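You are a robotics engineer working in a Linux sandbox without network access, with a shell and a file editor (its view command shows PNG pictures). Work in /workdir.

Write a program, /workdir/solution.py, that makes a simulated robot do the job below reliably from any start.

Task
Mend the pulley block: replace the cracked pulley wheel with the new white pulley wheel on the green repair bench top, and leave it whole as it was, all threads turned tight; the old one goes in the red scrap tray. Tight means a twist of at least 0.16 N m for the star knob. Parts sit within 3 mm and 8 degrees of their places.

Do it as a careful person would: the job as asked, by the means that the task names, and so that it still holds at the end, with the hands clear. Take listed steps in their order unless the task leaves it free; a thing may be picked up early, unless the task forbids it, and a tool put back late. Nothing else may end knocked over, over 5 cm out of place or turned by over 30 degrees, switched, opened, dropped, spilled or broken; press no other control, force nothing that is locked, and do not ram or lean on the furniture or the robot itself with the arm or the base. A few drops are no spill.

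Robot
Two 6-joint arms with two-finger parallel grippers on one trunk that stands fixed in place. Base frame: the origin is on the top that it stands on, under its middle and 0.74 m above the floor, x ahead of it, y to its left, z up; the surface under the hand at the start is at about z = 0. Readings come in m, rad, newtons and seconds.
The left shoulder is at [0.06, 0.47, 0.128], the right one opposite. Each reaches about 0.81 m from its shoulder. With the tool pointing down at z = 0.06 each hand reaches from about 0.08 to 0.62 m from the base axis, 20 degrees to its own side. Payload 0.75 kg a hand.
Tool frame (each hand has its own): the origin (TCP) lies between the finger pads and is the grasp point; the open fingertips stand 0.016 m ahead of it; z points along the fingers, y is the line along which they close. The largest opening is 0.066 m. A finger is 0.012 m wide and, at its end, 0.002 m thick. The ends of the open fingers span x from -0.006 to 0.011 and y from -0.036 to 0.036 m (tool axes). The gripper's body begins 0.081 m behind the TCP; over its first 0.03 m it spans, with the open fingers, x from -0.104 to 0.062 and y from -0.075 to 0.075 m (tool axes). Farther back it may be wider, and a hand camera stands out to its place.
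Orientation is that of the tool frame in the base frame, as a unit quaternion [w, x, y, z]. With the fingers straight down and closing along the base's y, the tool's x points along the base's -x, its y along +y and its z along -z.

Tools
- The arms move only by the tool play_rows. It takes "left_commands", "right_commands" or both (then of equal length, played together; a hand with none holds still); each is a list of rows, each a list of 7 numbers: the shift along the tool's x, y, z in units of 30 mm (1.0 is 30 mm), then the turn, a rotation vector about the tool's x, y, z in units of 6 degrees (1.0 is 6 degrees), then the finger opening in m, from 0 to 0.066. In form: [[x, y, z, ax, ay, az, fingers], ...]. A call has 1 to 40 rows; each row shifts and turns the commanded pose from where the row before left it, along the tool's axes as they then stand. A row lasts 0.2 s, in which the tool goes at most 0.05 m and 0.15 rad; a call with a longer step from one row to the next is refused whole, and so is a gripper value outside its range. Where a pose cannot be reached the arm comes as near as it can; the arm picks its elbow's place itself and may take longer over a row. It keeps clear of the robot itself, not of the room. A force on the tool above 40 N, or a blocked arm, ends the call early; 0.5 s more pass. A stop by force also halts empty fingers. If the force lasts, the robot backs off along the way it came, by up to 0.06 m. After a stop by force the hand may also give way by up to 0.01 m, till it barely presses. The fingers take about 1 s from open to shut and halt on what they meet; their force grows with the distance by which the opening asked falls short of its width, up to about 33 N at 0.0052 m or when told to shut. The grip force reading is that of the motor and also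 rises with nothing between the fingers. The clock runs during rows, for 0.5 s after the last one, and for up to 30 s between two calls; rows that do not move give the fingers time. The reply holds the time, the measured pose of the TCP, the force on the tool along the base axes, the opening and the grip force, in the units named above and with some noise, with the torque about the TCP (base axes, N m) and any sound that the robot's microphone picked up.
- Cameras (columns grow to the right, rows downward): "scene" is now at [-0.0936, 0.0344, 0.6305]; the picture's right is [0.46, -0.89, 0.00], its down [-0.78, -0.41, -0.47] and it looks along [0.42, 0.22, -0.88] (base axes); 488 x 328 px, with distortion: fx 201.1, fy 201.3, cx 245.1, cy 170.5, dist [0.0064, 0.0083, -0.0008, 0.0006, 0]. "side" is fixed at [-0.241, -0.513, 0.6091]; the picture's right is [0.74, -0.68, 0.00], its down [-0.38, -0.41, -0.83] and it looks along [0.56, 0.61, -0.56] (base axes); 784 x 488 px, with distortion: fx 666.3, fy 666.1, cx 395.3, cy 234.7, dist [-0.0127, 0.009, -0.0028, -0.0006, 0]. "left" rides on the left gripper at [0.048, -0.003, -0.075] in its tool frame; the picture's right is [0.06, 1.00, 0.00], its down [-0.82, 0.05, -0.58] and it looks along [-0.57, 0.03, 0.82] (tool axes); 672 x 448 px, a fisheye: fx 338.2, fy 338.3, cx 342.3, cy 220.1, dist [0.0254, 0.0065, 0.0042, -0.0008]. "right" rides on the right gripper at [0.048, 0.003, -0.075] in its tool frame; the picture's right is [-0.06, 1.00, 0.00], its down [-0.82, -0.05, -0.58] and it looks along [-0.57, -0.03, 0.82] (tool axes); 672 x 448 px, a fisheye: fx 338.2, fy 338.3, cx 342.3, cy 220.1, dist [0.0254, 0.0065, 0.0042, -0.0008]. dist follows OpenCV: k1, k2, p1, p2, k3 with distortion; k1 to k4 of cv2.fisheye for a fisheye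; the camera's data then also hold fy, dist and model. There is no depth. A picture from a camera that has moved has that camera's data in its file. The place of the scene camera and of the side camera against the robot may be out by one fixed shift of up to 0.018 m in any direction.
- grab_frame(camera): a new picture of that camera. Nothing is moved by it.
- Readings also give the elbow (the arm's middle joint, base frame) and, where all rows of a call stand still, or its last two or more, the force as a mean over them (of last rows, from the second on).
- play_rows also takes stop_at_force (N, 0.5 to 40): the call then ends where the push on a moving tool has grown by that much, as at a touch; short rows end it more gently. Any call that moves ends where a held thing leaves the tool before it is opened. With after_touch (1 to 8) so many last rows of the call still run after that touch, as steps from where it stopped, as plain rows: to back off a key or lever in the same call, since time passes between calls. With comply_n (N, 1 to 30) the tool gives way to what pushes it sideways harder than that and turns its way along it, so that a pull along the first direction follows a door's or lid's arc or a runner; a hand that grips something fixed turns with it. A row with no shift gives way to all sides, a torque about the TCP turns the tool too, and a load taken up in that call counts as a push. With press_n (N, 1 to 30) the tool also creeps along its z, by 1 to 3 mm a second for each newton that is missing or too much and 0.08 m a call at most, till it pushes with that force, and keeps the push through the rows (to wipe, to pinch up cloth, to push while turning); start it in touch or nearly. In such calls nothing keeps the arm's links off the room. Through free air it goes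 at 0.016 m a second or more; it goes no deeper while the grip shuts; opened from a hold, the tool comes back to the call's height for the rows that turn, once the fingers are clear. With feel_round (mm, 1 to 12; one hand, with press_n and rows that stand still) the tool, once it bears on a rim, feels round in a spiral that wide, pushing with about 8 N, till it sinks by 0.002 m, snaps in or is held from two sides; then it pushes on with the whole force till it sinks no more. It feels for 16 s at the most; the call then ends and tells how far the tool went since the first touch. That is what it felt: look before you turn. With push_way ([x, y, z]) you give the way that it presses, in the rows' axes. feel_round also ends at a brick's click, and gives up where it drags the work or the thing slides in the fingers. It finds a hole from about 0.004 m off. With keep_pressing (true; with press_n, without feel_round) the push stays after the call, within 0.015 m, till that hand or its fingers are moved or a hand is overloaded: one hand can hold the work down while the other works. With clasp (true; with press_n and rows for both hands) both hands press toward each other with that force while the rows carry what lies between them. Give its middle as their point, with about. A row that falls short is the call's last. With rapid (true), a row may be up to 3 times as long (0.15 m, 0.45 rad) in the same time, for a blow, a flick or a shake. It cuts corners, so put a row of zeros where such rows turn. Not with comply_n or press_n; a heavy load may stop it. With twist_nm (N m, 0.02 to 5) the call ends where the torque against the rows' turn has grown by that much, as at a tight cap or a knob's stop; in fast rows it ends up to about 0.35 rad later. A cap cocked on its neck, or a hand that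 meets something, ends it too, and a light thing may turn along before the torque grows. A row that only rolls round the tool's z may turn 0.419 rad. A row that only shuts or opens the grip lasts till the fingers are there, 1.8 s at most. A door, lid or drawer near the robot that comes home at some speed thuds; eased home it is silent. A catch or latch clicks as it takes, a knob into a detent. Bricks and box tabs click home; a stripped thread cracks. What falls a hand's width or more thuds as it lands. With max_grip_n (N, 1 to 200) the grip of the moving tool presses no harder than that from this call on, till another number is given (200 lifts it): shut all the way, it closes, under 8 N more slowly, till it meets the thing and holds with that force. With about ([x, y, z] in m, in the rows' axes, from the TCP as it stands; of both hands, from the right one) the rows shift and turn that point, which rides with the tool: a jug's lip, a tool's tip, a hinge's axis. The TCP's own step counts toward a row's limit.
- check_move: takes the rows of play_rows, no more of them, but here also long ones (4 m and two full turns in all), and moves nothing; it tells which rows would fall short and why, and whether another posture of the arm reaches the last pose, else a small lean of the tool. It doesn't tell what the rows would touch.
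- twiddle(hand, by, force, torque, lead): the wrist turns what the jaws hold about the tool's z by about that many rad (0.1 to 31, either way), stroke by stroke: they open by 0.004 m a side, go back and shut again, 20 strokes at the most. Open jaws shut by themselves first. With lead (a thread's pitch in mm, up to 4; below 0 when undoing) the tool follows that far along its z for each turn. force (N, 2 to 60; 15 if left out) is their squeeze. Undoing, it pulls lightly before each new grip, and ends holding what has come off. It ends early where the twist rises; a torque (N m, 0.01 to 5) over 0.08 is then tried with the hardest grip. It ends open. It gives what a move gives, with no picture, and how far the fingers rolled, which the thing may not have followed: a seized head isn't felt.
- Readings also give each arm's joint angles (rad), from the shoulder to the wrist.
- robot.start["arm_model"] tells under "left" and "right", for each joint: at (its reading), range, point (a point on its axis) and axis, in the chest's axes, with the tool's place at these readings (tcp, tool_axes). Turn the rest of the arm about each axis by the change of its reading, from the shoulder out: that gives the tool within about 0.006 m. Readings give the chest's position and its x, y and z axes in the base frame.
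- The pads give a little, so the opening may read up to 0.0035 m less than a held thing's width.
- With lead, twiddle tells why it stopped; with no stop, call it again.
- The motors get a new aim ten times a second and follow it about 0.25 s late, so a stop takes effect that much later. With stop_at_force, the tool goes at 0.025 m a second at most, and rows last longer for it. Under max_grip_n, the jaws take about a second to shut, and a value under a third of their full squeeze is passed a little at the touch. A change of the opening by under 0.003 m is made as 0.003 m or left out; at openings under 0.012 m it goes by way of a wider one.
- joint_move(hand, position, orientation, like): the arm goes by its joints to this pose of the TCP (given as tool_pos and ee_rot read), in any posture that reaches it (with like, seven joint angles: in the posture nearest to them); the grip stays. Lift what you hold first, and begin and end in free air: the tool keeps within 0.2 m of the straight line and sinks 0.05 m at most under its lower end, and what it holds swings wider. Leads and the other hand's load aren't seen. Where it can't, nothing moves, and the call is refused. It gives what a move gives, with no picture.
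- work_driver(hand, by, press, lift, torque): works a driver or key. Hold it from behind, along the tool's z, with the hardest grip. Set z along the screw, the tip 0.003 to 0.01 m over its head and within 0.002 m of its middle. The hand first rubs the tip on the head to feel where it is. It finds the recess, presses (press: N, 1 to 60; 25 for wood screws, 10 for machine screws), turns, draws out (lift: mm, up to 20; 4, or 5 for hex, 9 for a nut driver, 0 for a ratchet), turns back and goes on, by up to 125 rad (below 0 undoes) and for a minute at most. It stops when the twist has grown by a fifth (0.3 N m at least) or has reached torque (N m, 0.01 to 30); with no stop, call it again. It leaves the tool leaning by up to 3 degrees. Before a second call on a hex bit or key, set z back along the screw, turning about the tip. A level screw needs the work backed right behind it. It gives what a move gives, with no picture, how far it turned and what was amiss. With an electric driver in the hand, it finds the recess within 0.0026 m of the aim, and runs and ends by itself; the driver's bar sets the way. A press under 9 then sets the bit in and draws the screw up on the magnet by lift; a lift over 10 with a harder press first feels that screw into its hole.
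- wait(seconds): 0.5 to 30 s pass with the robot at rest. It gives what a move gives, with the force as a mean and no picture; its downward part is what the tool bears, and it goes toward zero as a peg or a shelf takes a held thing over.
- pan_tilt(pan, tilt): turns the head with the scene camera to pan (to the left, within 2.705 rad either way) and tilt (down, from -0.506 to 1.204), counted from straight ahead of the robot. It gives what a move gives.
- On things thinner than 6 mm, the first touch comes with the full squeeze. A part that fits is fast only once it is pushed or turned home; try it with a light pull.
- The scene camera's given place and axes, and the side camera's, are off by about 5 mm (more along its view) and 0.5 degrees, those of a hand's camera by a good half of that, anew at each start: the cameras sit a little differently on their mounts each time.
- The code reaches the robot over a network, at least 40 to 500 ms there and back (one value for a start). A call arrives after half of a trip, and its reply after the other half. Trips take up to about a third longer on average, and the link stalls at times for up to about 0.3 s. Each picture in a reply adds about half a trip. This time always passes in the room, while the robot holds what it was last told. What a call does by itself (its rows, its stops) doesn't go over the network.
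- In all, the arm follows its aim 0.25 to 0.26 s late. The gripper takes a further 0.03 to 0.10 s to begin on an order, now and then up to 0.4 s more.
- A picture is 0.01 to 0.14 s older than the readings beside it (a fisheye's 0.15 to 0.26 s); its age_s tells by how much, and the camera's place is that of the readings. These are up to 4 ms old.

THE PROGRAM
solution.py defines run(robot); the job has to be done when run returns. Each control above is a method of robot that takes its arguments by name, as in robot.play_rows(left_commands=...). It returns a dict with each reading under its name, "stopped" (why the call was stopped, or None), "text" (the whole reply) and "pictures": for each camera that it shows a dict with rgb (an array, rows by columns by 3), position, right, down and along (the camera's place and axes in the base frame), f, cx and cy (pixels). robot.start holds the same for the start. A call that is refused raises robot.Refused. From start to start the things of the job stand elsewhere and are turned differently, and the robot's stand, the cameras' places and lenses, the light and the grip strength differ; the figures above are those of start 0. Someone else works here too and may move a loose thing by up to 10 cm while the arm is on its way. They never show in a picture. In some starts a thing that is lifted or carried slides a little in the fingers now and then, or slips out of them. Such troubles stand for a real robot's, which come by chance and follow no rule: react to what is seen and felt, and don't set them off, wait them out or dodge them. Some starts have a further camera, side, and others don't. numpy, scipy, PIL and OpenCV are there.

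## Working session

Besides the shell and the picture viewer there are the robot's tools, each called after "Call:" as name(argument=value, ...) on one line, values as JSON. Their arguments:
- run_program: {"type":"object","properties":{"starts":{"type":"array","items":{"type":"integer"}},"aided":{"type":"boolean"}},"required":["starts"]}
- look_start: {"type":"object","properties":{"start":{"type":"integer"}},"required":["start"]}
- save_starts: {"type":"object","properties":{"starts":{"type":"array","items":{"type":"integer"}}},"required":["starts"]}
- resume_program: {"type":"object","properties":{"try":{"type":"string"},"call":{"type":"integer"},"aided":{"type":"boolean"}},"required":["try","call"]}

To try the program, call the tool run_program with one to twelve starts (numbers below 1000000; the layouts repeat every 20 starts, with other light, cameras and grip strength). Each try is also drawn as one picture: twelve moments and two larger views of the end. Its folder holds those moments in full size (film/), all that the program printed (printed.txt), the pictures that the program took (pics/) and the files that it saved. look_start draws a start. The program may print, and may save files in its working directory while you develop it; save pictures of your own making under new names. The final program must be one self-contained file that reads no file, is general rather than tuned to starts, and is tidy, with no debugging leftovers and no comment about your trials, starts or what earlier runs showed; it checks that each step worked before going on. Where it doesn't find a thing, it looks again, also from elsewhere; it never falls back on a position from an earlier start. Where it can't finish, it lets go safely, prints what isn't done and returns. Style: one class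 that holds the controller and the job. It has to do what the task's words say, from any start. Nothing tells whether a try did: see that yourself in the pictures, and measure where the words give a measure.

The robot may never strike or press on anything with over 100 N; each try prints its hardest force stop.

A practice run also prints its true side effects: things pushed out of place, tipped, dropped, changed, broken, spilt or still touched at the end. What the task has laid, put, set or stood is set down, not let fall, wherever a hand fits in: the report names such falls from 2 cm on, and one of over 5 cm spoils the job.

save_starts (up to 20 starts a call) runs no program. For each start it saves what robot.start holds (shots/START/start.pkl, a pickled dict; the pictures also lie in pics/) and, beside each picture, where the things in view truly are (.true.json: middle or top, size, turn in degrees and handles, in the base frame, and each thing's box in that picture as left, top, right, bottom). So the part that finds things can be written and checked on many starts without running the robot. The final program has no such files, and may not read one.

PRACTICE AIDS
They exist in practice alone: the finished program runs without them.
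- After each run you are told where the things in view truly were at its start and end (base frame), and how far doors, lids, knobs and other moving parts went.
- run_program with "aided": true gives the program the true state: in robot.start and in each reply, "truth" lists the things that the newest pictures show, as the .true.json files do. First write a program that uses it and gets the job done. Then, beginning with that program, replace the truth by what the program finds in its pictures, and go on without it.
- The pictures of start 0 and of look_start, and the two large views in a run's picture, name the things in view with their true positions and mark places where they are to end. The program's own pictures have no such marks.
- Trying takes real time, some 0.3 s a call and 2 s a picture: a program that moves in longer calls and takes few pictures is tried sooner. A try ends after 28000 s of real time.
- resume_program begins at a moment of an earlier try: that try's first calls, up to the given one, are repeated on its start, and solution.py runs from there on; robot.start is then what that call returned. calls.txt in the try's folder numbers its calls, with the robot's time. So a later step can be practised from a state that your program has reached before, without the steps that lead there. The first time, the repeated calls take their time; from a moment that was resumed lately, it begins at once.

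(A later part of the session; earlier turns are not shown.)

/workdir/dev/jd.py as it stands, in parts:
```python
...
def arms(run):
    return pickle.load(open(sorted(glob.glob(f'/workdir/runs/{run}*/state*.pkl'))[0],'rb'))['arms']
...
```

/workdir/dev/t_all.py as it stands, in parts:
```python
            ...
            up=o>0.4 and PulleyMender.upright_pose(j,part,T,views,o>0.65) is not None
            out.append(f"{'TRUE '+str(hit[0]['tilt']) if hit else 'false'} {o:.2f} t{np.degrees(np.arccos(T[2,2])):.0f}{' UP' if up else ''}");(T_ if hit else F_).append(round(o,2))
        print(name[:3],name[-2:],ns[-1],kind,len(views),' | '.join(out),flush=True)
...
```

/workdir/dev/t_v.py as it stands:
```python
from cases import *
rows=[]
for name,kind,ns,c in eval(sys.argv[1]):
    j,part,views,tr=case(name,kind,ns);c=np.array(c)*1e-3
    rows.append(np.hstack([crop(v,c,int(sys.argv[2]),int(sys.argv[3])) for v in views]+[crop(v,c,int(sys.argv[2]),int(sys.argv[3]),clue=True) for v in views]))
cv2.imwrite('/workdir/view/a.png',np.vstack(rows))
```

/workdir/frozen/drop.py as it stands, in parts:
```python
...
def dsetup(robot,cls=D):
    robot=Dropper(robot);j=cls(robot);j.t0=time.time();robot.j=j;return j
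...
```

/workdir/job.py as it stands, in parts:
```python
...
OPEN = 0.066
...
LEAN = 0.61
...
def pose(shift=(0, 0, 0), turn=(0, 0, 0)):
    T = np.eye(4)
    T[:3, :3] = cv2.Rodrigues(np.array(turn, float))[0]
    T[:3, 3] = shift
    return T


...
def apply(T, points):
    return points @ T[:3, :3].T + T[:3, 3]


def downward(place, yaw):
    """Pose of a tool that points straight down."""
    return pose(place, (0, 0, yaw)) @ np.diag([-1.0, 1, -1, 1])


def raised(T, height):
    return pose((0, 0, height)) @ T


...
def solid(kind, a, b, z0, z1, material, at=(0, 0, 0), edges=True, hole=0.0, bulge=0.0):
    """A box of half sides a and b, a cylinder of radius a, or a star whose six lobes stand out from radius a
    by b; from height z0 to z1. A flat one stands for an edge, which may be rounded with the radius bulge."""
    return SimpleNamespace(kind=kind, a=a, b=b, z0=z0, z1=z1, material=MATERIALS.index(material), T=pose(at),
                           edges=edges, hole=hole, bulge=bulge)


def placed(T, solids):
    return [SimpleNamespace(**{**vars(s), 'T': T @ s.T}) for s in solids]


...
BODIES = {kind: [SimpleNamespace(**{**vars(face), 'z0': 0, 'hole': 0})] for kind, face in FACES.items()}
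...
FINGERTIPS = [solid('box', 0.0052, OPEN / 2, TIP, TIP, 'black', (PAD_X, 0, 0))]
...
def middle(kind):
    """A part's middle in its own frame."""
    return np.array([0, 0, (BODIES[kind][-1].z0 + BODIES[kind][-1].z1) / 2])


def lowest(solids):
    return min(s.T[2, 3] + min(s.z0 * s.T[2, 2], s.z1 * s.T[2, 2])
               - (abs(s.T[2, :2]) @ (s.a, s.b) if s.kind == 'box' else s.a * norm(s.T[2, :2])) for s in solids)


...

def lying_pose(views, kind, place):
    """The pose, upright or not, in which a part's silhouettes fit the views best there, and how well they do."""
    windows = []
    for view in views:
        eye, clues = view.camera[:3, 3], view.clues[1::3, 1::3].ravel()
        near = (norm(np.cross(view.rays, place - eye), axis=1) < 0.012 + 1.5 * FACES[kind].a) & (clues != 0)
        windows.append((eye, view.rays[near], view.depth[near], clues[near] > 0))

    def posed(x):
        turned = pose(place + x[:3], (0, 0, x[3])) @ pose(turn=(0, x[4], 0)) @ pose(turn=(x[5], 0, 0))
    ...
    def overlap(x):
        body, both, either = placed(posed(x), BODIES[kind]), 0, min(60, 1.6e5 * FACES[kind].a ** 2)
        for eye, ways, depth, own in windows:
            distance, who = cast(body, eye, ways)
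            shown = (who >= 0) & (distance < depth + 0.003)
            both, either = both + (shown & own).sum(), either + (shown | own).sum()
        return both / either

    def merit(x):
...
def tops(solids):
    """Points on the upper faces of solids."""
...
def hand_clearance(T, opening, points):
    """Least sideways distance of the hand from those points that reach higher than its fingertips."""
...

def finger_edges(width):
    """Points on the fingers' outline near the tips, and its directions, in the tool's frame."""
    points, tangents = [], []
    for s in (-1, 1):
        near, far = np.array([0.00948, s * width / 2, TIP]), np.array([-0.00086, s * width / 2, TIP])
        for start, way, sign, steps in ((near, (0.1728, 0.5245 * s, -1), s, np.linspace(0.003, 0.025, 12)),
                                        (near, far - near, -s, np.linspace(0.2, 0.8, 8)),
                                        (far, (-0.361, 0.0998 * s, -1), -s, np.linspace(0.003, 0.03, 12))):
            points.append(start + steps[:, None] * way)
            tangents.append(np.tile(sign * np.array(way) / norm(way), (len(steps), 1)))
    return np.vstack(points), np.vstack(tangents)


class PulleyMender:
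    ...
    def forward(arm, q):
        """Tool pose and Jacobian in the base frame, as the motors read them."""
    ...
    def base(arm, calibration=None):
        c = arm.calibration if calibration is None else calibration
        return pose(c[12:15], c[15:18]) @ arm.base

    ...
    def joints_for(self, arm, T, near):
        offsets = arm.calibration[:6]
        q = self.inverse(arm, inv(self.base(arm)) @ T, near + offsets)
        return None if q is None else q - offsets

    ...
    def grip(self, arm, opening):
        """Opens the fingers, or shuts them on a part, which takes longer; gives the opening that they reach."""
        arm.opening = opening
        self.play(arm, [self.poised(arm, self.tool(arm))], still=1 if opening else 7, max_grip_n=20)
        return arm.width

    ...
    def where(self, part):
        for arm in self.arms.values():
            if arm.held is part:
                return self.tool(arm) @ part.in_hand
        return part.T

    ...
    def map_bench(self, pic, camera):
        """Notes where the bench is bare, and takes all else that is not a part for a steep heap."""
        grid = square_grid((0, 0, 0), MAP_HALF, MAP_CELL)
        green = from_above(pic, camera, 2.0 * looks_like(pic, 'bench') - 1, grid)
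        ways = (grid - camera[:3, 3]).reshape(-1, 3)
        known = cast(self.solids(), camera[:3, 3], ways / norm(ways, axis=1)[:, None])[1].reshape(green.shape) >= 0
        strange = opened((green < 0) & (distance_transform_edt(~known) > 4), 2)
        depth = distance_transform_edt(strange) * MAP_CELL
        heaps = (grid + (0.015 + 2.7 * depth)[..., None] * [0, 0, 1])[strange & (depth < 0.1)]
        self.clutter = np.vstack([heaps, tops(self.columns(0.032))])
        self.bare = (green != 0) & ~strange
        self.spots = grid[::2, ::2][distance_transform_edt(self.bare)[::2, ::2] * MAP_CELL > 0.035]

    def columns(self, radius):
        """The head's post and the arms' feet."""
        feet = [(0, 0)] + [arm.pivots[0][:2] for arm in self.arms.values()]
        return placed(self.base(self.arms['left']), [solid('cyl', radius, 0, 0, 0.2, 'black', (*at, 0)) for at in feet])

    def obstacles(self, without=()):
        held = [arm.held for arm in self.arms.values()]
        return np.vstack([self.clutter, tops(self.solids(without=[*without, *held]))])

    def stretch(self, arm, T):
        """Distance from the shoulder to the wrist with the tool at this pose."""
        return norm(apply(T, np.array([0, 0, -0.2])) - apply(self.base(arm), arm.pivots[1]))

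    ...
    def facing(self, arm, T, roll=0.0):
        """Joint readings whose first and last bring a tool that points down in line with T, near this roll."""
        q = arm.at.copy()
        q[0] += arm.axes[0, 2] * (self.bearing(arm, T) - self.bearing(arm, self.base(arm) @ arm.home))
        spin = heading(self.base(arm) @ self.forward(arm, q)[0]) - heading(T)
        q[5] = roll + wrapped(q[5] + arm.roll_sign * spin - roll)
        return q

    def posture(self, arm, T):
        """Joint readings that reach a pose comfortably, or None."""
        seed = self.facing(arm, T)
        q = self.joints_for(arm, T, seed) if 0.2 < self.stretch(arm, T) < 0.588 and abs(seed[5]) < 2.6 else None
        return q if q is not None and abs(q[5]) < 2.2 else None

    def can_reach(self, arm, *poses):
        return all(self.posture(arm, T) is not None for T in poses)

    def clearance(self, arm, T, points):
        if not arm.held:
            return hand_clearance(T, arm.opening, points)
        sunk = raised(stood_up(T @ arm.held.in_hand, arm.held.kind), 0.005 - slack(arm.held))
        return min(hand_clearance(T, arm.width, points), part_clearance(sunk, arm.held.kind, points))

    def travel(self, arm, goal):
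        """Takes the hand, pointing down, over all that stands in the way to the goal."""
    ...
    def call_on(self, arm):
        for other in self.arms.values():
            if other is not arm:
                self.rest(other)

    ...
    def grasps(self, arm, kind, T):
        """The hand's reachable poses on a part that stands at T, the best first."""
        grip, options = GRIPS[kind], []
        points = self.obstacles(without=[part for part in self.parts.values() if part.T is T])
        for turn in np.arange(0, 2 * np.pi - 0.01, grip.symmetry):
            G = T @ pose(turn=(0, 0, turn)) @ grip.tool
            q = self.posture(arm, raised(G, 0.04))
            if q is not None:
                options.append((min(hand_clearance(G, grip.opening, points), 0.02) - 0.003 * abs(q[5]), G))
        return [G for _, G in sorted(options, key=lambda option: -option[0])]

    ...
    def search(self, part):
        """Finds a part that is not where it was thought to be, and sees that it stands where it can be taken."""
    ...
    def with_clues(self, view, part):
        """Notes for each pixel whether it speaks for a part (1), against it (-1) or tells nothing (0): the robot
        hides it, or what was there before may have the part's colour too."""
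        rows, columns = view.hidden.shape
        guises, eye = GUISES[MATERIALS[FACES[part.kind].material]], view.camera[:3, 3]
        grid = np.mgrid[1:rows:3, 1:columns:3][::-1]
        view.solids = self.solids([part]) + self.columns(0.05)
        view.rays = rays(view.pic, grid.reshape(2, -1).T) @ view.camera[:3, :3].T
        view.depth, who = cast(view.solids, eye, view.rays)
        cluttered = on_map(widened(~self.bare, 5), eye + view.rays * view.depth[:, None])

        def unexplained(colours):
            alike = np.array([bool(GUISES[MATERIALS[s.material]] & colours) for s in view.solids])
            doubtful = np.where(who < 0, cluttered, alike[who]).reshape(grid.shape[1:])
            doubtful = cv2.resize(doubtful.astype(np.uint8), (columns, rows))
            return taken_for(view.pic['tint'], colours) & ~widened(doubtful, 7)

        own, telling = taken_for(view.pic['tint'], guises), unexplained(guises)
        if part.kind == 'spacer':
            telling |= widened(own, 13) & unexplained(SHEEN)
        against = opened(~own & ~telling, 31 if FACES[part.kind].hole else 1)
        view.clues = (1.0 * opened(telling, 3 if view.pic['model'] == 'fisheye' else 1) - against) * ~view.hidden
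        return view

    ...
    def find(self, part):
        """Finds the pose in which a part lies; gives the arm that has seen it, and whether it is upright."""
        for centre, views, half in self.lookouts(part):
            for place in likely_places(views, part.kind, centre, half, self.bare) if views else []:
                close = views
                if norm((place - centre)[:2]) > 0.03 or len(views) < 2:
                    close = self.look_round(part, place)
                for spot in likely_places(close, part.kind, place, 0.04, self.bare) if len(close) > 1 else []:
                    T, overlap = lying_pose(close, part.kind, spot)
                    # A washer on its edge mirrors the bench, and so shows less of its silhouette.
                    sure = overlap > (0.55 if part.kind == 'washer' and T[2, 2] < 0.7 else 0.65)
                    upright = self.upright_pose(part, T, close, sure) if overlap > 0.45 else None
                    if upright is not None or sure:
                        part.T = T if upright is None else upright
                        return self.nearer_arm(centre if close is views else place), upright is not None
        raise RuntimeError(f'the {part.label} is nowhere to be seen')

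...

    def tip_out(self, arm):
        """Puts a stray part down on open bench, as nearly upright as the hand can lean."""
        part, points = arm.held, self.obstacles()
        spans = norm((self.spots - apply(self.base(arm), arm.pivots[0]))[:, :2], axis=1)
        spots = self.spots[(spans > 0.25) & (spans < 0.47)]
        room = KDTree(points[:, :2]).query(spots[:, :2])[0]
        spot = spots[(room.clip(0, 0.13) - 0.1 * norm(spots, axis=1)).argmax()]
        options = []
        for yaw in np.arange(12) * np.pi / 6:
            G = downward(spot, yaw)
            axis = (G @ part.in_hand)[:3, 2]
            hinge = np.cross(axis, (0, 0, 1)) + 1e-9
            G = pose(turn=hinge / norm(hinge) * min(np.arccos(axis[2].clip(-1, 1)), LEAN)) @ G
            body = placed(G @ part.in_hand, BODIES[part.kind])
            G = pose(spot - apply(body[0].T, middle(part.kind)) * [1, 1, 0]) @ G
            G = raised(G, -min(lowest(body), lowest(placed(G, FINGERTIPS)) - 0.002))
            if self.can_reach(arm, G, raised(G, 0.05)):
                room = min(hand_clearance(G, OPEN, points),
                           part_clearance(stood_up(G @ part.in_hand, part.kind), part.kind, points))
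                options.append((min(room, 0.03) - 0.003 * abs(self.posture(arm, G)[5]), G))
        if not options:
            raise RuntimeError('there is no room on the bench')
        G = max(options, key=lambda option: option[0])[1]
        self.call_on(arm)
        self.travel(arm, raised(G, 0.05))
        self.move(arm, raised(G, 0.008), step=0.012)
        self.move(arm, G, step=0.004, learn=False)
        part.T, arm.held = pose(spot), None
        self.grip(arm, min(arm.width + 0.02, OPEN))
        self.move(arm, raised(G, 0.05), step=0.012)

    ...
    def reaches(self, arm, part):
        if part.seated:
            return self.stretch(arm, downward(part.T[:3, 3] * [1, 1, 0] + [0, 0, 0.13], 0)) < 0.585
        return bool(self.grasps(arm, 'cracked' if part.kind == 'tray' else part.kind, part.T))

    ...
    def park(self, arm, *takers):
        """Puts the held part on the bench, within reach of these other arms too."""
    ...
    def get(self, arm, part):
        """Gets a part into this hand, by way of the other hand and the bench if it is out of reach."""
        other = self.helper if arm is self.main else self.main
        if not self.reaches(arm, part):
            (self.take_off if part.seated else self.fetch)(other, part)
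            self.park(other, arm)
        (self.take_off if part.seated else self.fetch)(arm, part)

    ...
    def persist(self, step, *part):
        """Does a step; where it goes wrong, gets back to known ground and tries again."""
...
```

```bash
cd /workdir; python - <<'EOF'
s=open('job.py').read()
s=s.replace('''def lying_pose(views, kind, place):
''','''def mirrored_down(s, eye, ways, distance):
    """Which of the rays that meet a shiny cylinder at these distances go on down to the bench."""
    radial = apply(inv(s.T), eye + ways * distance[:, None]) * [1, 1, 0] / s.a
    normal = np.where(norm(radial, axis=1)[:, None] < 0.999, [0, 0, 1], radial) @ s.T[:3, :3].T
    return ways[:, 2] < 2 * (ways * normal).sum(1) * normal[:, 2]


def lying_pose(views, kind, place):
''')
s=s.replace('''            shown = (who >= 0) & (distance < depth + 0.003)
''','''            shown = (who >= 0) & (distance < depth + 0.003)
            if kind == 'washer':
                shown &= own | ~mirrored_down(body[0], eye, ways, distance)
''')
open('job.py','w').write(s)
EOF
cd dev; sed -i "s/out.append(f\"{'TRUE '+str(hit\[0\]\['tilt'\]) if hit else 'false'} {o:.2f}/out.append(f\"{'TRUE '+str(hit[0]['tilt']) if hit else 'false'+str(np.round(c*1e3).astype(int))} {o:.2f}/; s/append(round(o,2))/append(round(float(o),2))/" t_all.py; time python t_all.py washer 032 025 026 027 028 029 030 2>&1 | grep -v 'washer [23] $' | cut -c1-250
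```

```text
025 73 143 washer 3 TRUE 54 0.93 t59 | false[ 6 76  4] 0.00 t0 | false[-25  52  22] 0.00 t0
025 73 204 washer 3 TRUE 0 0.89 t0 UP
025 74 175 washer 3 TRUE 180 0.90 t0 UP
025 74 191 washer 3 false[ 89 233   4] 0.90 t0 UP
025 74 439 washer 3 TRUE 0 0.91 t0 UP
025 75 329 washer 3 TRUE 0 0.92 t0 UP | false[-24  56  16] 0.00 t0 | false[11 62  4] 0.00 t0
025 75 349 washer 3 TRUE 0 0.89 t0 UP
025 76 169 washer 3 TRUE 0 0.91 t0 UP | false[-28 -33  16] 0.00 t0
025 76 199 washer 3 TRUE 0 0.90 t0 UP
025 77 134 washer 3 TRUE 0 0.90 t0 UP
025 78 126 washer 3 TRUE 0 0.90 t0 UP
025 79 278 washer 3 TRUE 0 0.87 t0 | false[-18  -2   4] 0.00 t0 | false[-29  29  28] 0.00 t90
025 79 488 washer 3 TRUE 0 0.91 t0 UP
025 79 535 washer 3 TRUE 0 0.90 t0 UP
025 80 377 washer 3 TRUE 0 0.90 t0 UP
025 80 416 washer 3 TRUE 0 0.88 t0 UP | false[-50 -34  80] 0.80 t35
027 81 160 washer 3 TRUE 0 0.89 t0 UP
027 81 199 washer 3 TRUE 180 0.91 t0 UP
027 82 227 washer 3 TRUE 0 0.89 t0 UP
027 82 246 washer 3 TRUE 0 0.90 t0 UP
027 82 541 washer 3 TRUE 0 0.90 t0 UP
027 83 316 washer 3 TRUE 0 0.91 t0 UP
027 84 165 washer 3 TRUE 0 0.91 t0 UP
027 87 160 washer 2 false[ 242 -107    4] 0.27 t0 | false[219 -77  58] 0.42 t21 | false[211 -84  35] 0.50 t67
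027 87 166 washer 3 TRUE 0 0.89 t0 UP
027 87 378 washer 3 TRUE 0 0.90 t0 UP
027 87 448 washer 3 TRUE 0 0.91 t0 UP
027 87 469 washer 3 TRUE 0 0.91 t0 UP
027 88 391 washer 3 TRUE 0 0.91 t0 UP
027 88 429 washer 3 TRUE 0 0.90 t0 UP
027 89 108 washer 3 TRUE 0 0.90 t0 UP
027 90 161 washer 3 TRUE 0 0.91 t0 UP | TRUE 0 0.76 t37 UP
028 00 124 washer 3 TRUE 180 0.91 t0 UP
028 00 406 washer 3 TRUE 0 0.91 t0 UP
028 91 327 washer 3 TRUE 0 0.89 t0 UP
028 91 370 washer 3 TRUE 0 0.92 t0 UP
028 92 450 washer 3 TRUE 0 0.90 t0 UP
028 93 523 washer 3 false[-221 -178   18] 0.58 t0 | TRUE 0 0.80 t0 UP
028 94 192 washer 3 TRUE 0 0.90 t0 UP
028 96 210 washer 2 TRUE 0 0.84 t0 UP
028 96 230 washer 3 TRUE 0 0.91 t0 UP
028 96 557 washer 2 TRUE 180 0.85 t0 UP
028 96 609 washer 3 TRUE 0 0.91 t0 UP
028 97 327 washer 3 TRUE 180 0.89 t0 UP
028 98 128 washer 3 TRUE 180 0.87 t0 UP
028 98 145 washer 3 TRUE 180 0.91 t0 UP
028 98 383 washer 3 TRUE 0 0.92 t0 UP
028 99 143 washer 2 TRUE 90 0.65 t90
028 99 177 washer 3 TRUE 90 0.77 t90
028 99 206 washer 2 TRUE 90 0.66 t32
029 99 149 washer 2 TRUE 90 0.62 t90
029 99 171 washer 3 TRUE 90 0.79 t90
030 99 151 washer 3 TRUE 90 0.69 t90
030 99 298 washer 3 TRUE 180 0.89 t0 UP
030 99 315 washer 3 TRUE 180 0.91 t0 UP
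032 20 517 washer 3 TRUE 0 0.90 t0 UP
032 20 564 washer 3 TRUE 90 0.71 t90
032 20 581 washer 3 false[-118   80   18] 0.61 t90 | TRUE 90 0.75 t90
032 20 638 washer 3 false[-106   73   13] 0.54 t90 | TRUE 90 0.72 t90
032 20 773 washer 3 TRUE 0 0.89 t0 UP
032 21 112 washer 3 TRUE 0 0.90 t0 UP | false[-22  39  70] 0.60 t50
032 21 129 washer 3 TRUE 0 0.90 t0 UP
032 21 166 washer 3 TRUE 180 0.90 t0 UP
032 21 387 washer 3 false[-129  118    4] 0.91 t0 UP
032 22 163 washer 3 TRUE 0 0.92 t0 UP | false[-24 -38   4] 0.00 t0 | false[ 30 -42  22] 0.00 t90
032 22 179 washer 3 TRUE 0 0.90 t0 UP
032 22 218 washer 3 TRUE 0 0.91 t0 UP | false[-42  75  62] 0.70 t34
032 22 494 washer 3 TRUE 0 0.91 t0 UP
032 22 538 washer 3 TRUE 0 0.91 t0 UP
032 24 115 washer 3 false[-53 101   4] 0.19 t0 | TRUE 90 0.19 t90 | false[-28  28  40] 0.19 t0
032 24 126 washer 3 TRUE 90 0.80 t90
032 24 142 washer 3 TRUE 90 0.78 t90
032 24 175 washer 3 false[ 282 -421   52] 0.46 t14
032 24 175 washer 3 false[ 280 -426   62] 0.48 t46 | false[ 304 -425   68] 0.47 t68
032 24 471 washer 3 false[ 280 -423   56] 0.51 t36
032 25 150 washer 3 TRUE 180 0.89 t0 UP
032 25 182 washer 3 TRUE 0 0.90 t0 UP | false[-30  72  46] 0.61 t23
032 25 206 washer 3 TRUE 0 0.90 t0 UP
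032 25 464 washer 3 TRUE 180 0.89 t0 UP
032 26 370 washer 3 TRUE 0 0.91 t0 UP
032 27 163 washer 3 TRUE 0 0.91 t0 UP | false[-42  22  59] 0.65 t47
032 27 192 washer 3 TRUE 0 0.90 t0 UP | false[-34  67  56] 0.58 t29
032 28 400 washer 3 TRUE 0 0.91 t0 UP
032 29 114 washer 3 TRUE 0 0.91 t0 UP
032 29 131 washer 3 TRUE 0 0.92 t0 UP
true [0.19, 0.62, 0.65, 0.66, 0.69, 0.71, 0.72, 0.75, 0.76, 0.77, 0.78, 0.79, 0.8, 0.8, 0.84, 0.85, 0.87, 0.87, 0.88, 0.89, 0.89, 0.89, 0.89, 0.89, 0.89, 0.89, 0.89, 0.89, 0.89, 0.89, 0.9, 0.9, 0.9, 0.9, 0.9, 0.9, 0.9, 0.9, 0.9, 0.9, 0.9, 0.9, 0.9, 0
false [0.0, 0.0, 0.0, 0.0, 0.0, 0.19, 0.19, 0.27, 0.42, 0.46, 0.47, 0.48, 0.5, 0.51, 0.54, 0.58, 0.58, 0.6, 0.61, 0.61, 0.65, 0.7, 0.8, 0.9, 0.91]
real	2m22.680s
user	2m14.038s
sys	0m6.908s
```

```bash
cd /workdir/dev; grep -E "^ *(564|581|638) " ../runs/032_start120/log.txt | cut -c1-200; ls ../runs/032_start120/look5[5-8]* | xargs -n1 basename | tr '\n' ' '; python t_v.py "[('032_start120','washer',[577,579,581],(-118,80,18)),('032_start120','washer',[634,636,638],(-106,73,13))]" 75 2
```

```text
  564 LYING washer views 3 overlap 0.56 middle [-110.9   117.51   13.  ] tilt 90 az -135 low 0.4 cpu 0.1 TRUTH [([-117, 126, 16], 90), ([-1, -42, 68], 0)]
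  564 stands False [0.19, 0.2, 0.2]
  564 stray room -7.0
  581 LYING washer views 3 overlap 0.60 middle [-118.82   79.49   17.  ] tilt 90 az -117 low 4.4 cpu 0.1 TRUTH [([-117, 126, 16], 90), ([-1, -42, 68], 0)]
  581 stands False [0.3, 0.39, 0.31]
  581 stray room -3.7
  638 LYING washer views 3 overlap 0.48 middle [-114.08  119.12   15.  ] tilt 90 az 179 low 2.4 cpu 0.1 TRUTH [([-117, 126, 16], 90), ([-1, -42, 68], 0)]
  638 stands False [0.25, 0.23, 0.24]
  638 LYING washer views 3 overlap 0.51 middle [-107.46   74.21   12.6 ] tilt 90 az -93 low 0.0 cpu 0.1 TRUTH [([-117, 126, 16], 90), ([-1, -42, 68], 0)]
  638 stands False [0.34, 0.5, 0.41]
look554.pkl look556.pkl look558.pkl look560.pkl look562.pkl look564.pkl look571.pkl look573.pkl look575.pkl look577.pkl look579.pkl look581.pkl look587.pkl look589.pkl 
```

View /workdir/view/a.png

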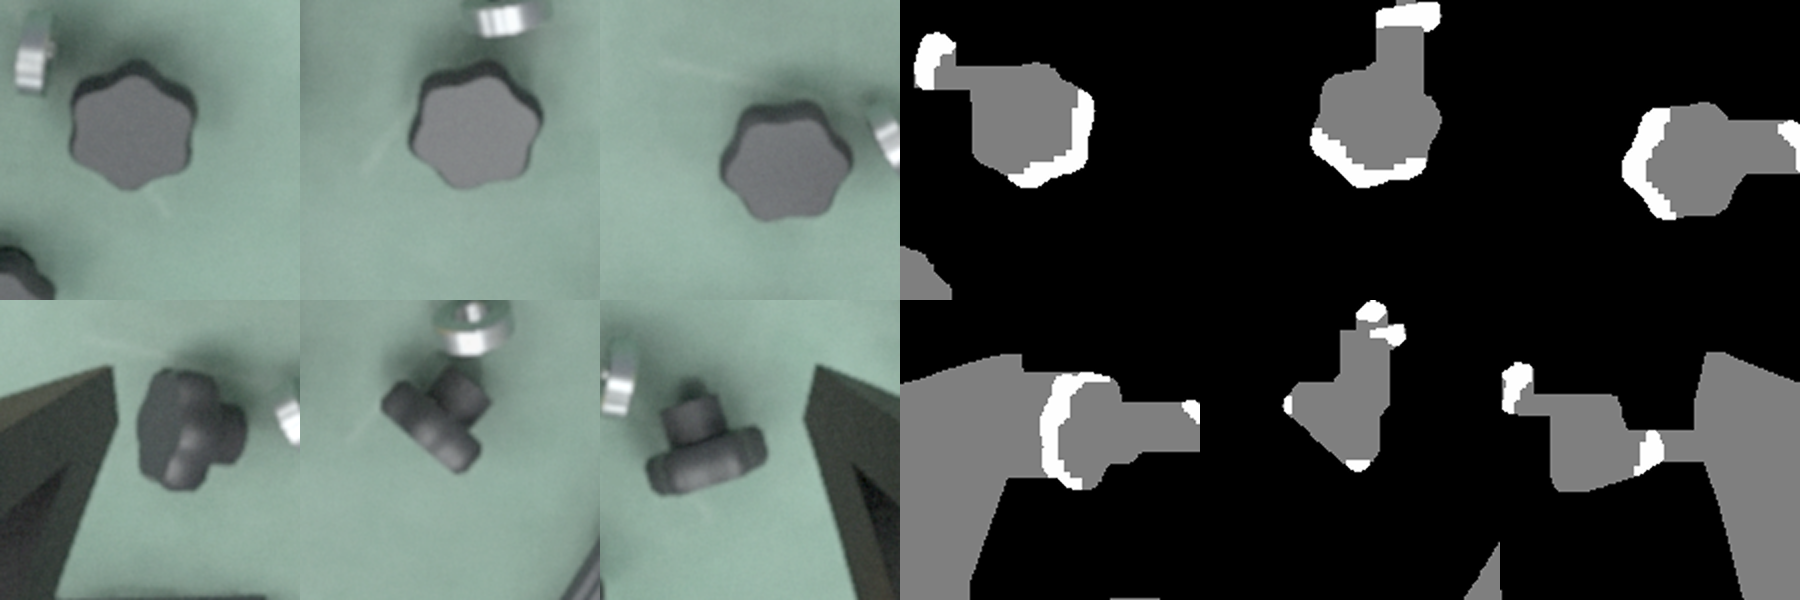

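```bash
cd /workdir; python - <<'EOF'
s=open('job.py').read()
def rep(a,b):
    global s
    assert s.count(a)==1,a
    s=s.replace(a,b)
rep("""                    # A washer on its edge mirrors the bench, and so shows less of its silhouette.
                    sure = overlap > (0.55 if part.kind == 'washer' and T[2, 2] < 0.7 else 0.65)
""","""                    sure = overlap > 0.65
""")
rep('''        """Joint readings that reach a pose comfortably, or None."""
        seed = self.facing(arm, T)
        q = self.joints_for(arm, T, seed) if 0.2 < self.stretch(arm, T) < 0.588 and abs(seed[5]) < 2.6 else None
        return q if q is not None and abs(q[5]) < 2.2 else None
''','''        """Joint readings that reach a pose comfortably, with the hand's body clear of the arm's foot, or None."""
        seed = self.facing(arm, T)
        q = self.joints_for(arm, T, seed) if 0.17 < self.stretch(arm, T) < 0.588 and abs(seed[5]) < 2.6 else None
        if q is None or abs(q[5]) > 2.2:
            return None
        body = apply(self.forward(arm, q)[0], np.array([0, 0, -0.1]))
        berth = np.interp(body[2], [0.12, 0.19, 0.22], [0.153, 0.128, 0.08]) + 0.032 * min(abs(q[5]), 1)
        return q if norm((body - arm.pivots[0])[:2]) > berth else None
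''')
rep("""            if q is not None:
                options.append((min(hand_clearance(G, grip.opening, points), 0.02)""","""            if q is not None and self.can_reach(arm, G):
                options.append((min(hand_clearance(G, grip.opening, points), 0.02)""")
rep("tops(self.columns(0.032))","tops(self.columns())")
rep("self.columns(0.05)","self.columns()")
rep('''    def columns(self, radius):
        """The head's post and the arms' feet."""
        feet = [(0, 0)] + [arm.pivots[0][:2] for arm in self.arms.values()]
        return placed(self.base(self.arms['left']), [solid('cyl', radius, 0, 0, 0.2, 'black', (*at, 0)) for at in feet])
''','''    def columns(self):
        """The head's post and the arms' feet, with the margin that the robot keeps from them."""
        feet = [(0, 0)] + [arm.pivots[0][:2] for arm in self.arms.values()]
        return placed(self.base(self.arms['left']), [solid('cyl', 0.045, 0, 0, 0.2, 'black', (*at, 0)) for at in feet])
''')
a=s.index("    def tip_out(self, arm):");b=s.index("        G = max(options, key=lambda option: option[0])[1]\n        self.call_on(arm)\n        self.travel(arm, raised(G, 0.05))")
s=s[:a]+'''    def tip_out(self, arm):
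        """Puts a stray part down on open bench, as nearly upright as the hand can lean."""
        part, points = arm.held, self.obstacles()
        spans = norm((self.spots - apply(self.base(arm), arm.pivots[0]))[:, :2], axis=1)
        spots = self.spots[(spans > 0.28) & (spans < 0.47)]
        room = KDTree(points[:, :2]).query(spots[:, :2])[0]
        for spot in spots[(0.1 * norm(spots, axis=1) - room.clip(0, 0.13)).argsort()]:
            hands = [tipped(part, spot, yaw) for yaw in np.arange(12) * np.pi / 6]
            hands = [G for G in hands if self.can_reach(arm, G, raised(G, 0.05))]
            if hands:
                break
        else:
            raise RuntimeError('there is no room on the bench')
        G = max(hands, key=lambda G: min(self.clearance(arm, G, points), hand_clearance(G, OPEN, points), 0.03)
                - 0.003 * abs(self.posture(arm, G)[5]))
'''+s[b+len("        G = max(options, key=lambda option: option[0])[1]\n"):]
rep('''def finger_edges(width):
''','''def tipped(part, spot, yaw):
    """The pose of a hand that leans to put the part it holds down at a spot, as nearly upright as it can."""
    G = downward(spot, yaw)
    axis = (G @ part.in_hand)[:3, 2]
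    hinge = np.cross(axis, (0, 0, 1)) + 1e-9
    G = pose(turn=hinge / norm(hinge) * min(np.arccos(axis[2].clip(-1, 1)), LEAN)) @ G
    body = placed(G @ part.in_hand, BODIES[part.kind])
    G = pose(spot - apply(body[0].T, middle(part.kind)) * [1, 1, 0]) @ G
    return raised(G, -min(lowest(body), lowest(placed(G, FINGERTIPS)) - 0.002))


def finger_edges(width):
''')
rep('''        other = self.helper if arm is self.main else self.main
        if not self.reaches(arm, part):
''','''        other = self.helper if arm is self.main else self.main
        if not (part.seated or self.reaches(arm, part) or self.reaches(other, part)):
            self.search(part)
        if not self.reaches(arm, part):
''')
open('job.py','w').write(s)
EOF
grep -n "def tip_out" -A28 job.py; awk 'length>120' job.py; cd dev; python fake.py $(seq 0 19) 2>&1 | cut -c1-200
```

```text
1427:    def tip_out(self, arm):
1428-        """Puts a stray part down on open bench, as nearly upright as the hand can lean."""
1429-        part, points = arm.held, self.obstacles()
1430-        spans = norm((self.spots - apply(self.base(arm), arm.pivots[0]))[:, :2], axis=1)
1431-        spots = self.spots[(spans > 0.28) & (spans < 0.47)]
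1432-        room = KDTree(points[:, :2]).query(spots[:, :2])[0]
1433-        for spot in spots[(0.1 * norm(spots, axis=1) - room.clip(0, 0.13)).argsort()]:
1434-            hands = [tipped(part, spot, yaw) for yaw in np.arange(12) * np.pi / 6]
1435-            hands = [G for G in hands if self.can_reach(arm, G, raised(G, 0.05))]
1436-            if hands:
1437-                break
1438-        else:
1439-            raise RuntimeError('there is no room on the bench')
1440-        G = max(hands, key=lambda G: min(self.clearance(arm, G, points), hand_clearance(G, OPEN, points), 0.03)
1441-                - 0.003 * abs(self.posture(arm, G)[5]))
1442-        self.call_on(arm)
1443-        self.travel(arm, raised(G, 0.05))
1444-        self.move(arm, raised(G, 0.008), step=0.012)
1445-        self.move(arm, G, step=0.004, learn=False)
1446-        part.T, arm.held = pose(spot), None
1447-        self.grip(arm, min(arm.width + 0.02, OPEN))
1448-        self.move(arm, raised(G, 0.05), step=0.012)
1449-
1450-    def fell_home(self, part):
1451-        """Whether a part that slipped over its axle is now on that axle."""
1452-        view = self.visit(self.main, part)
1453-        part.thread = 0.0
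1454-        return self.is_seated(view, part)
1455-
0 left need [False, False] [array([-102.,   -6.])] [array([-102.,   -6.]), array([-102.,   -6.])] 2.5
1 left need [False, False] [array([-102.,    6.])] [array([-102.,   -6.]), array([-102.,   -6.])] 3.1
2 left need [False, False] [array([-102.,   -6.])] [array([-102.,   -6.]), array([-102.,   -6.])] 2.6
3 left need [False, False] [array([-102.,    6.])] [array([-102.,    6.]), array([-102.,    6.])] 2.6
4 left need [False, False] [array([-102.,   -6.])] [array([-102.,   -6.]), array([-102.,   -6.])] 1.9
5 left need [False, False] [array([-102.,   -6.])] [array([-114.,   -6.]), array([-114.,   -6.])] 3.1
6 left need [False, False] [array([-102.,   -6.])] [array([-90.,  -6.]), array([-90.,  -6.])] 2.2
7 left need [False, False] [array([-102.,   -6.])] [array([-102.,   -6.]), array([-102.,   -6.])] 2.2
8 left need [False, False] [array([-102.,  -66.])] [array([-102.,  -66.]), 'no room new wheel'] 2.4
9 left need [False, False] [array([-102.,    6.])] [array([-102.,    6.]), array([-102.,    6.])] 2.1
10 left need [False, False] [array([-102.,   -6.])] [array([-102.,  -18.]), array([-102.,  -18.])] 2.5
11 left need [True, False] [array([-102.,  -42.])] [array([-102.,  -42.]), array([-102.,  -42.])] 2.7
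12 left need [False, False] [array([-102.,    6.])] [array([-102.,    6.]), array([-102.,    6.])] 2.3
13 right need [False, False] [array([-102.,  -18.])] [array([-102.,  -18.]), array([-102.,    6.])] 2.6
14 left need [False, False] [array([-102.,   -6.])] [array([-102.,   -6.]), array([-102.,   -6.])] 2.6
15 right need [False, True] [array([-102.,    6.])] [array([-90.,   6.]), array([-90.,   6.])] 4.8
16 left need [False, False] [array([-102.,    6.])] [array([-90.,   6.]), array([-90.,   6.])] 3.0
17 left need [False, False] [array([-102.,   -6.])] [array([-102.,   -6.]), array([-102.,   -6.])] 2.6
18 left need [False, False] [array([ 90., -54.])] [array([ 90., -54.]), array([-90., -18.])] 2.9
19 left need [True, False] [array([-102.,  -42.])] [array([-102.,  -42.]), array([-102.,  -42.])] 2.5
```

```bash
cd /workdir; sed -i 's/\[0.153, 0.128, 0.08\]/[0.16, 0.135, 0.085]/' job.py; cp job.py dev/exp3.py dev/drop.py frozen/; cat > solution.py <<'EOF'
import sys; sys.path[:0]=['/workdir/frozen']
import job
sys.path[1:1]=['/workdir/dev']
from drop import *
@guarded
def run(robot):
    j=dsetup(robot);j.persist(j.prepare)
    def test(part):
        j.get(j.main,part);j.park(j.main)
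    j.persist(test,j.parts['new wheel']);j.call_on(None);print('DONE')
EOF
```

```text
(no output)
```

Call:
run_program(starts=[209,229,249,269], aided=true)

```text
start 209: the program ran to its end; ended at 163 s after 62 calls; force stops 0; side effects: none; picture: runs/035_start209/film.png
truly, at the start (base frame, m): white pulley wheel middle [0.25, 0.101, 0.037], turned -90.0 degrees; white pulley wheel middle [0.114, 0.336, 0.009], turned -32.0 degrees; cover plate middle [0.25, 0.058, 0.058], turned -90.0 degrees; thick washer middle [0.25, 0.101, 0.066], turned -90.0 degrees; thick washer middle [0.25, 0.015, 0.066], turned -90.0 degrees; star knob middle [0.25, 0.101, 0.084], turned -90.0 degrees; star knob middle [0.25, 0.015, 0.084], turned -90.0 degrees; cracked pulley wheel middle [0.25, 0.015, 0.037], turned -90.0 degrees; red scrap tray top [0.169, -0.146, 0.004], turned -105.0 degrees; pulley leaflet middle [0.499, 0.063, 0.133], turned -100.0 degrees; axle plate middle [0.25, 0.058, 0.047], turned -90.0 degrees; red scrap tray middle [0.169, -0.146, 0.016], turned -105.0 degrees; tap body middle [0.318, -0.312, 0.032], turned -90.0 degrees; valve stem middle [0.23, -0.287, 0.041], turned -90.0 degrees; valve stem middle [0.23, -0.332, 0.041], turned -90.0 degrees; black gasket middle [0.23, -0.374, 0.039], turned -90.0 degrees
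truly, at the end (base frame, m): brass spacer middle [0.25, 0.101, 0.05], turned -90.0 degrees; white pulley wheel middle [0.25, 0.101, 0.037], turned -90.0 degrees; brass spacer middle [0.25, 0.015, 0.05], turned -90.0 degrees; white pulley wheel middle [0.342, 0.148, 0.009], turned 144.0 degrees; cover plate middle [0.25, 0.058, 0.058], turned -90.0 degrees; thick washer middle [0.25, 0.101, 0.066], turned -90.0 degrees; thick washer middle [0.25, 0.015, 0.066], turned -90.0 degrees; star knob middle [0.25, 0.101, 0.084], turned -90.0 degrees; star knob middle [0.25, 0.015, 0.084], turned -90.0 degrees; cracked pulley wheel middle [0.25, 0.015, 0.037], turned -90.0 degrees; red scrap tray top [0.169, -0.146, 0.004], turned -105.0 degrees; black gasket middle [0.23, -0.374, 0.039], turned -90.0 degrees; black gasket middle [0.23, -0.416, 0.039], turned -90.0 degrees; tap body middle [0.318, -0.392, 0.032], turned -90.0 degrees; valve stem middle [0.23, -0.332, 0.041], turned -90.0 degrees; tap body middle [0.318, -0.312, 0.032], turned -90.0 degrees
truly, parts that move: yellow welcome box lid flap turns from 90 (shut) to 0 (open) degrees: 0 at the start, 0 to 0 on the way, 0 at the end
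DONE

start 229: the program ran to its end; ended at 281 s after 114 calls; force stops 0; side effects: none; picture: runs/035_start229/film.png
truly, at the start (base frame, m): white pulley wheel middle [0.25, 0.1, 0.037], turned -90.0 degrees; white pulley wheel middle [0.114, 0.335, 0.009], turned -32.0 degrees; cover plate middle [0.25, 0.057, 0.058], turned -90.0 degrees; thick washer middle [0.25, 0.1, 0.066], turned -90.0 degrees; thick washer middle [0.25, 0.014, 0.066], turned -90.0 degrees; star knob middle [0.25, 0.1, 0.084], turned -90.0 degrees; star knob middle [0.25, 0.014, 0.084], turned -90.0 degrees; cracked pulley wheel middle [0.25, 0.015, 0.037], turned -90.0 degrees; red scrap tray top [0.169, -0.146, 0.004], turned -105.0 degrees; axle plate middle [0.25, 0.057, 0.047], turned -90.0 degrees; pulley leaflet middle [0.499, 0.063, 0.133], turned -100.0 degrees; red scrap tray middle [0.169, -0.146, 0.016], turned -105.0 degrees; tap body middle [0.318, -0.312, 0.032], turned -90.0 degrees; valve stem middle [0.23, -0.288, 0.041], turned -90.0 degrees; valve stem middle [0.23, -0.333, 0.041], turned -90.0 degrees; black gasket middle [0.23, -0.374, 0.039], turned -90.0 degrees
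truly, at the end (base frame, m): brass spacer middle [0.25, 0.1, 0.05], turned -90.0 degrees; white pulley wheel middle [0.25, 0.1, 0.037], turned -90.0 degrees; white pulley wheel middle [0.34, 0.149, 0.009], turned 15.0 degrees; cover plate middle [0.25, 0.057, 0.058], turned -90.0 degrees; thick washer middle [0.25, 0.1, 0.066], turned -90.0 degrees; thick washer middle [0.25, 0.014, 0.066], turned -90.0 degrees; star knob middle [0.25, 0.1, 0.084], turned -90.0 degrees; star knob middle [0.25, 0.014, 0.084], turned -90.0 degrees; cracked pulley wheel middle [0.25, 0.015, 0.037], turned -90.0 degrees; red scrap tray top [0.169, -0.146, 0.004], turned -105.0 degrees; black gasket middle [0.23, -0.374, 0.039], turned -90.0 degrees; black gasket middle [0.23, -0.416, 0.039], turned -90.0 degrees; tap body middle [0.318, -0.392, 0.032], turned -90.0 degrees; valve stem middle [0.23, -0.333, 0.041], turned -90.0 degrees; tap body middle [0.318, -0.312, 0.032], turned -90.0 degrees; valve stem middle [0.23, -0.288, 0.041], turned -90.0 degrees
truly, parts that move: yellow welcome box lid flap turns from 90 (shut) to 0 (open) degrees: 0 at the start, 0 to 0 on the way, 0 at the end
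Trying again, because the fingers did not get down round the new wheel.
Trying again, because the new wheel did not come all the way down.
Trying again, because the new wheel did not come all the way down.
DONE

start 249: the program ran to its end; ended at 150 s after 70 calls; force stops 0; side effects: none; picture: runs/035_start249/film.png
truly, at the start (base frame, m): white pulley wheel middle [0.25, 0.1, 0.037], turned -90.0 degrees; white pulley wheel middle [0.114, 0.335, 0.009], turned -32.0 degrees; cover plate middle [0.25, 0.057, 0.058], turned -90.0 degrees; thick washer middle [0.25, 0.1, 0.066], turned -90.0 degrees; thick washer middle [0.25, 0.014, 0.066], turned -90.0 degrees; star knob middle [0.25, 0.1, 0.084], turned -90.0 degrees; star knob middle [0.25, 0.014, 0.084], turned -90.0 degrees; cracked pulley wheel middle [0.25, 0.015, 0.037], turned -90.0 degrees; red scrap tray top [0.169, -0.146, 0.004], turned -105.0 degrees; axle plate middle [0.25, 0.057, 0.047], turned -90.0 degrees; pulley leaflet middle [0.499, 0.063, 0.133], turned -100.0 degrees; red scrap tray middle [0.169, -0.146, 0.016], turned -105.0 degrees; tap body middle [0.318, -0.312, 0.032], turned -90.0 degrees; valve stem middle [0.23, -0.288, 0.041], turned -90.0 degrees; valve stem middle [0.23, -0.333, 0.041], turned -90.0 degrees; black gasket middle [0.23, -0.374, 0.039], turned -90.0 degrees
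truly, at the end (base frame, m): white pulley wheel middle [0.25, 0.1, 0.037], turned -90.0 degrees; white pulley wheel middle [0.148, 0.289, 0.009], turned -82.0 degrees; cover plate middle [0.25, 0.057, 0.058], turned -90.0 degrees; thick washer middle [0.25, 0.1, 0.066], turned -90.0 degrees; thick washer middle [0.25, 0.014, 0.066], turned -90.0 degrees; star knob middle [0.25, 0.1, 0.084], turned -90.0 degrees; star knob middle [0.25, 0.014, 0.084], turned -90.0 degrees; cracked pulley wheel middle [0.25, 0.015, 0.037], turned -90.0 degrees; red scrap tray top [0.169, -0.146, 0.004], turned -105.0 degrees; black gasket middle [0.23, -0.374, 0.039], turned -90.0 degrees; black gasket middle [0.23, -0.416, 0.039], turned -90.0 degrees; tap body middle [0.318, -0.392, 0.032], turned -90.0 degrees; valve stem middle [0.23, -0.333, 0.041], turned -90.0 degrees; tap body middle [0.318, -0.312, 0.032], turned -90.0 degrees; valve stem middle [0.23, -0.288, 0.041], turned -90.0 degrees; red scrap tray middle [0.169, -0.146, 0.016], turned -105.0 degrees
truly, parts that move: yellow welcome box lid flap turns from 90 (shut) to 0 (open) degrees: 0 at the start, 0 to 0 on the way, 0 at the end
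DONE

start 269: the program ran to its end; ended at 149 s after 66 calls; force stops 0; side effects: none; picture: runs/035_start269/film.png
truly, at the start (base frame, m): white pulley wheel middle [0.25, 0.1, 0.037], turned -90.0 degrees; white pulley wheel middle [0.114, 0.335, 0.009], turned -32.0 degrees; cover plate middle [0.25, 0.057, 0.058], turned -90.0 degrees; thick washer middle [0.25, 0.1, 0.066], turned -90.0 degrees; thick washer middle [0.25, 0.014, 0.066], turned -90.0 degrees; star knob middle [0.25, 0.1, 0.084], turned -90.0 degrees; star knob middle [0.25, 0.014, 0.084], turned -90.0 degrees; cracked pulley wheel middle [0.25, 0.015, 0.037], turned -90.0 degrees; red scrap tray top [0.169, -0.146, 0.004], turned -105.0 degrees; axle plate middle [0.25, 0.057, 0.047], turned -90.0 degrees; pulley leaflet middle [0.499, 0.063, 0.133], turned -100.0 degrees; red scrap tray middle [0.169, -0.146, 0.016], turned -105.0 degrees; valve stem middle [0.23, -0.288, 0.041], turned -90.0 degrees; tap body middle [0.318, -0.312, 0.032], turned -90.0 degrees; valve stem middle [0.23, -0.333, 0.041], turned -90.0 degrees; black gasket middle [0.23, -0.374, 0.039], turned -90.0 degrees
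truly, at the end (base frame, m): brass spacer middle [0.25, 0.1, 0.05], turned -90.0 degrees; white pulley wheel middle [0.25, 0.1, 0.037], turned -90.0 degrees; brass spacer middle [0.25, 0.015, 0.05], turned -90.0 degrees; white pulley wheel middle [0.341, 0.145, 0.009], turned 140.0 degrees; cover plate middle [0.25, 0.057, 0.058], turned -90.0 degrees; thick washer middle [0.25, 0.1, 0.066], turned -90.0 degrees; thick washer middle [0.25, 0.014, 0.066], turned -90.0 degrees; star knob middle [0.25, 0.1, 0.084], turned -90.0 degrees; star knob middle [0.25, 0.014, 0.084], turned -90.0 degrees; cracked pulley wheel middle [0.25, 0.015, 0.037], turned -90.0 degrees; red scrap tray top [0.169, -0.146, 0.004], turned -105.0 degrees; black gasket middle [0.23, -0.374, 0.039], turned -90.0 degrees; black gasket middle [0.23, -0.416, 0.039], turned -90.0 degrees; tap body middle [0.318, -0.392, 0.032], turned -90.0 degrees; valve stem middle [0.23, -0.333, 0.041], turned -90.0 degrees; tap body middle [0.318, -0.312, 0.032], turned -90.0 degrees
truly, parts that move: yellow welcome box lid flap turns from 90 (shut) to 0 (open) degrees: 0 at the start, 0 to 0 on the way, 0 at the end
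DONE
```

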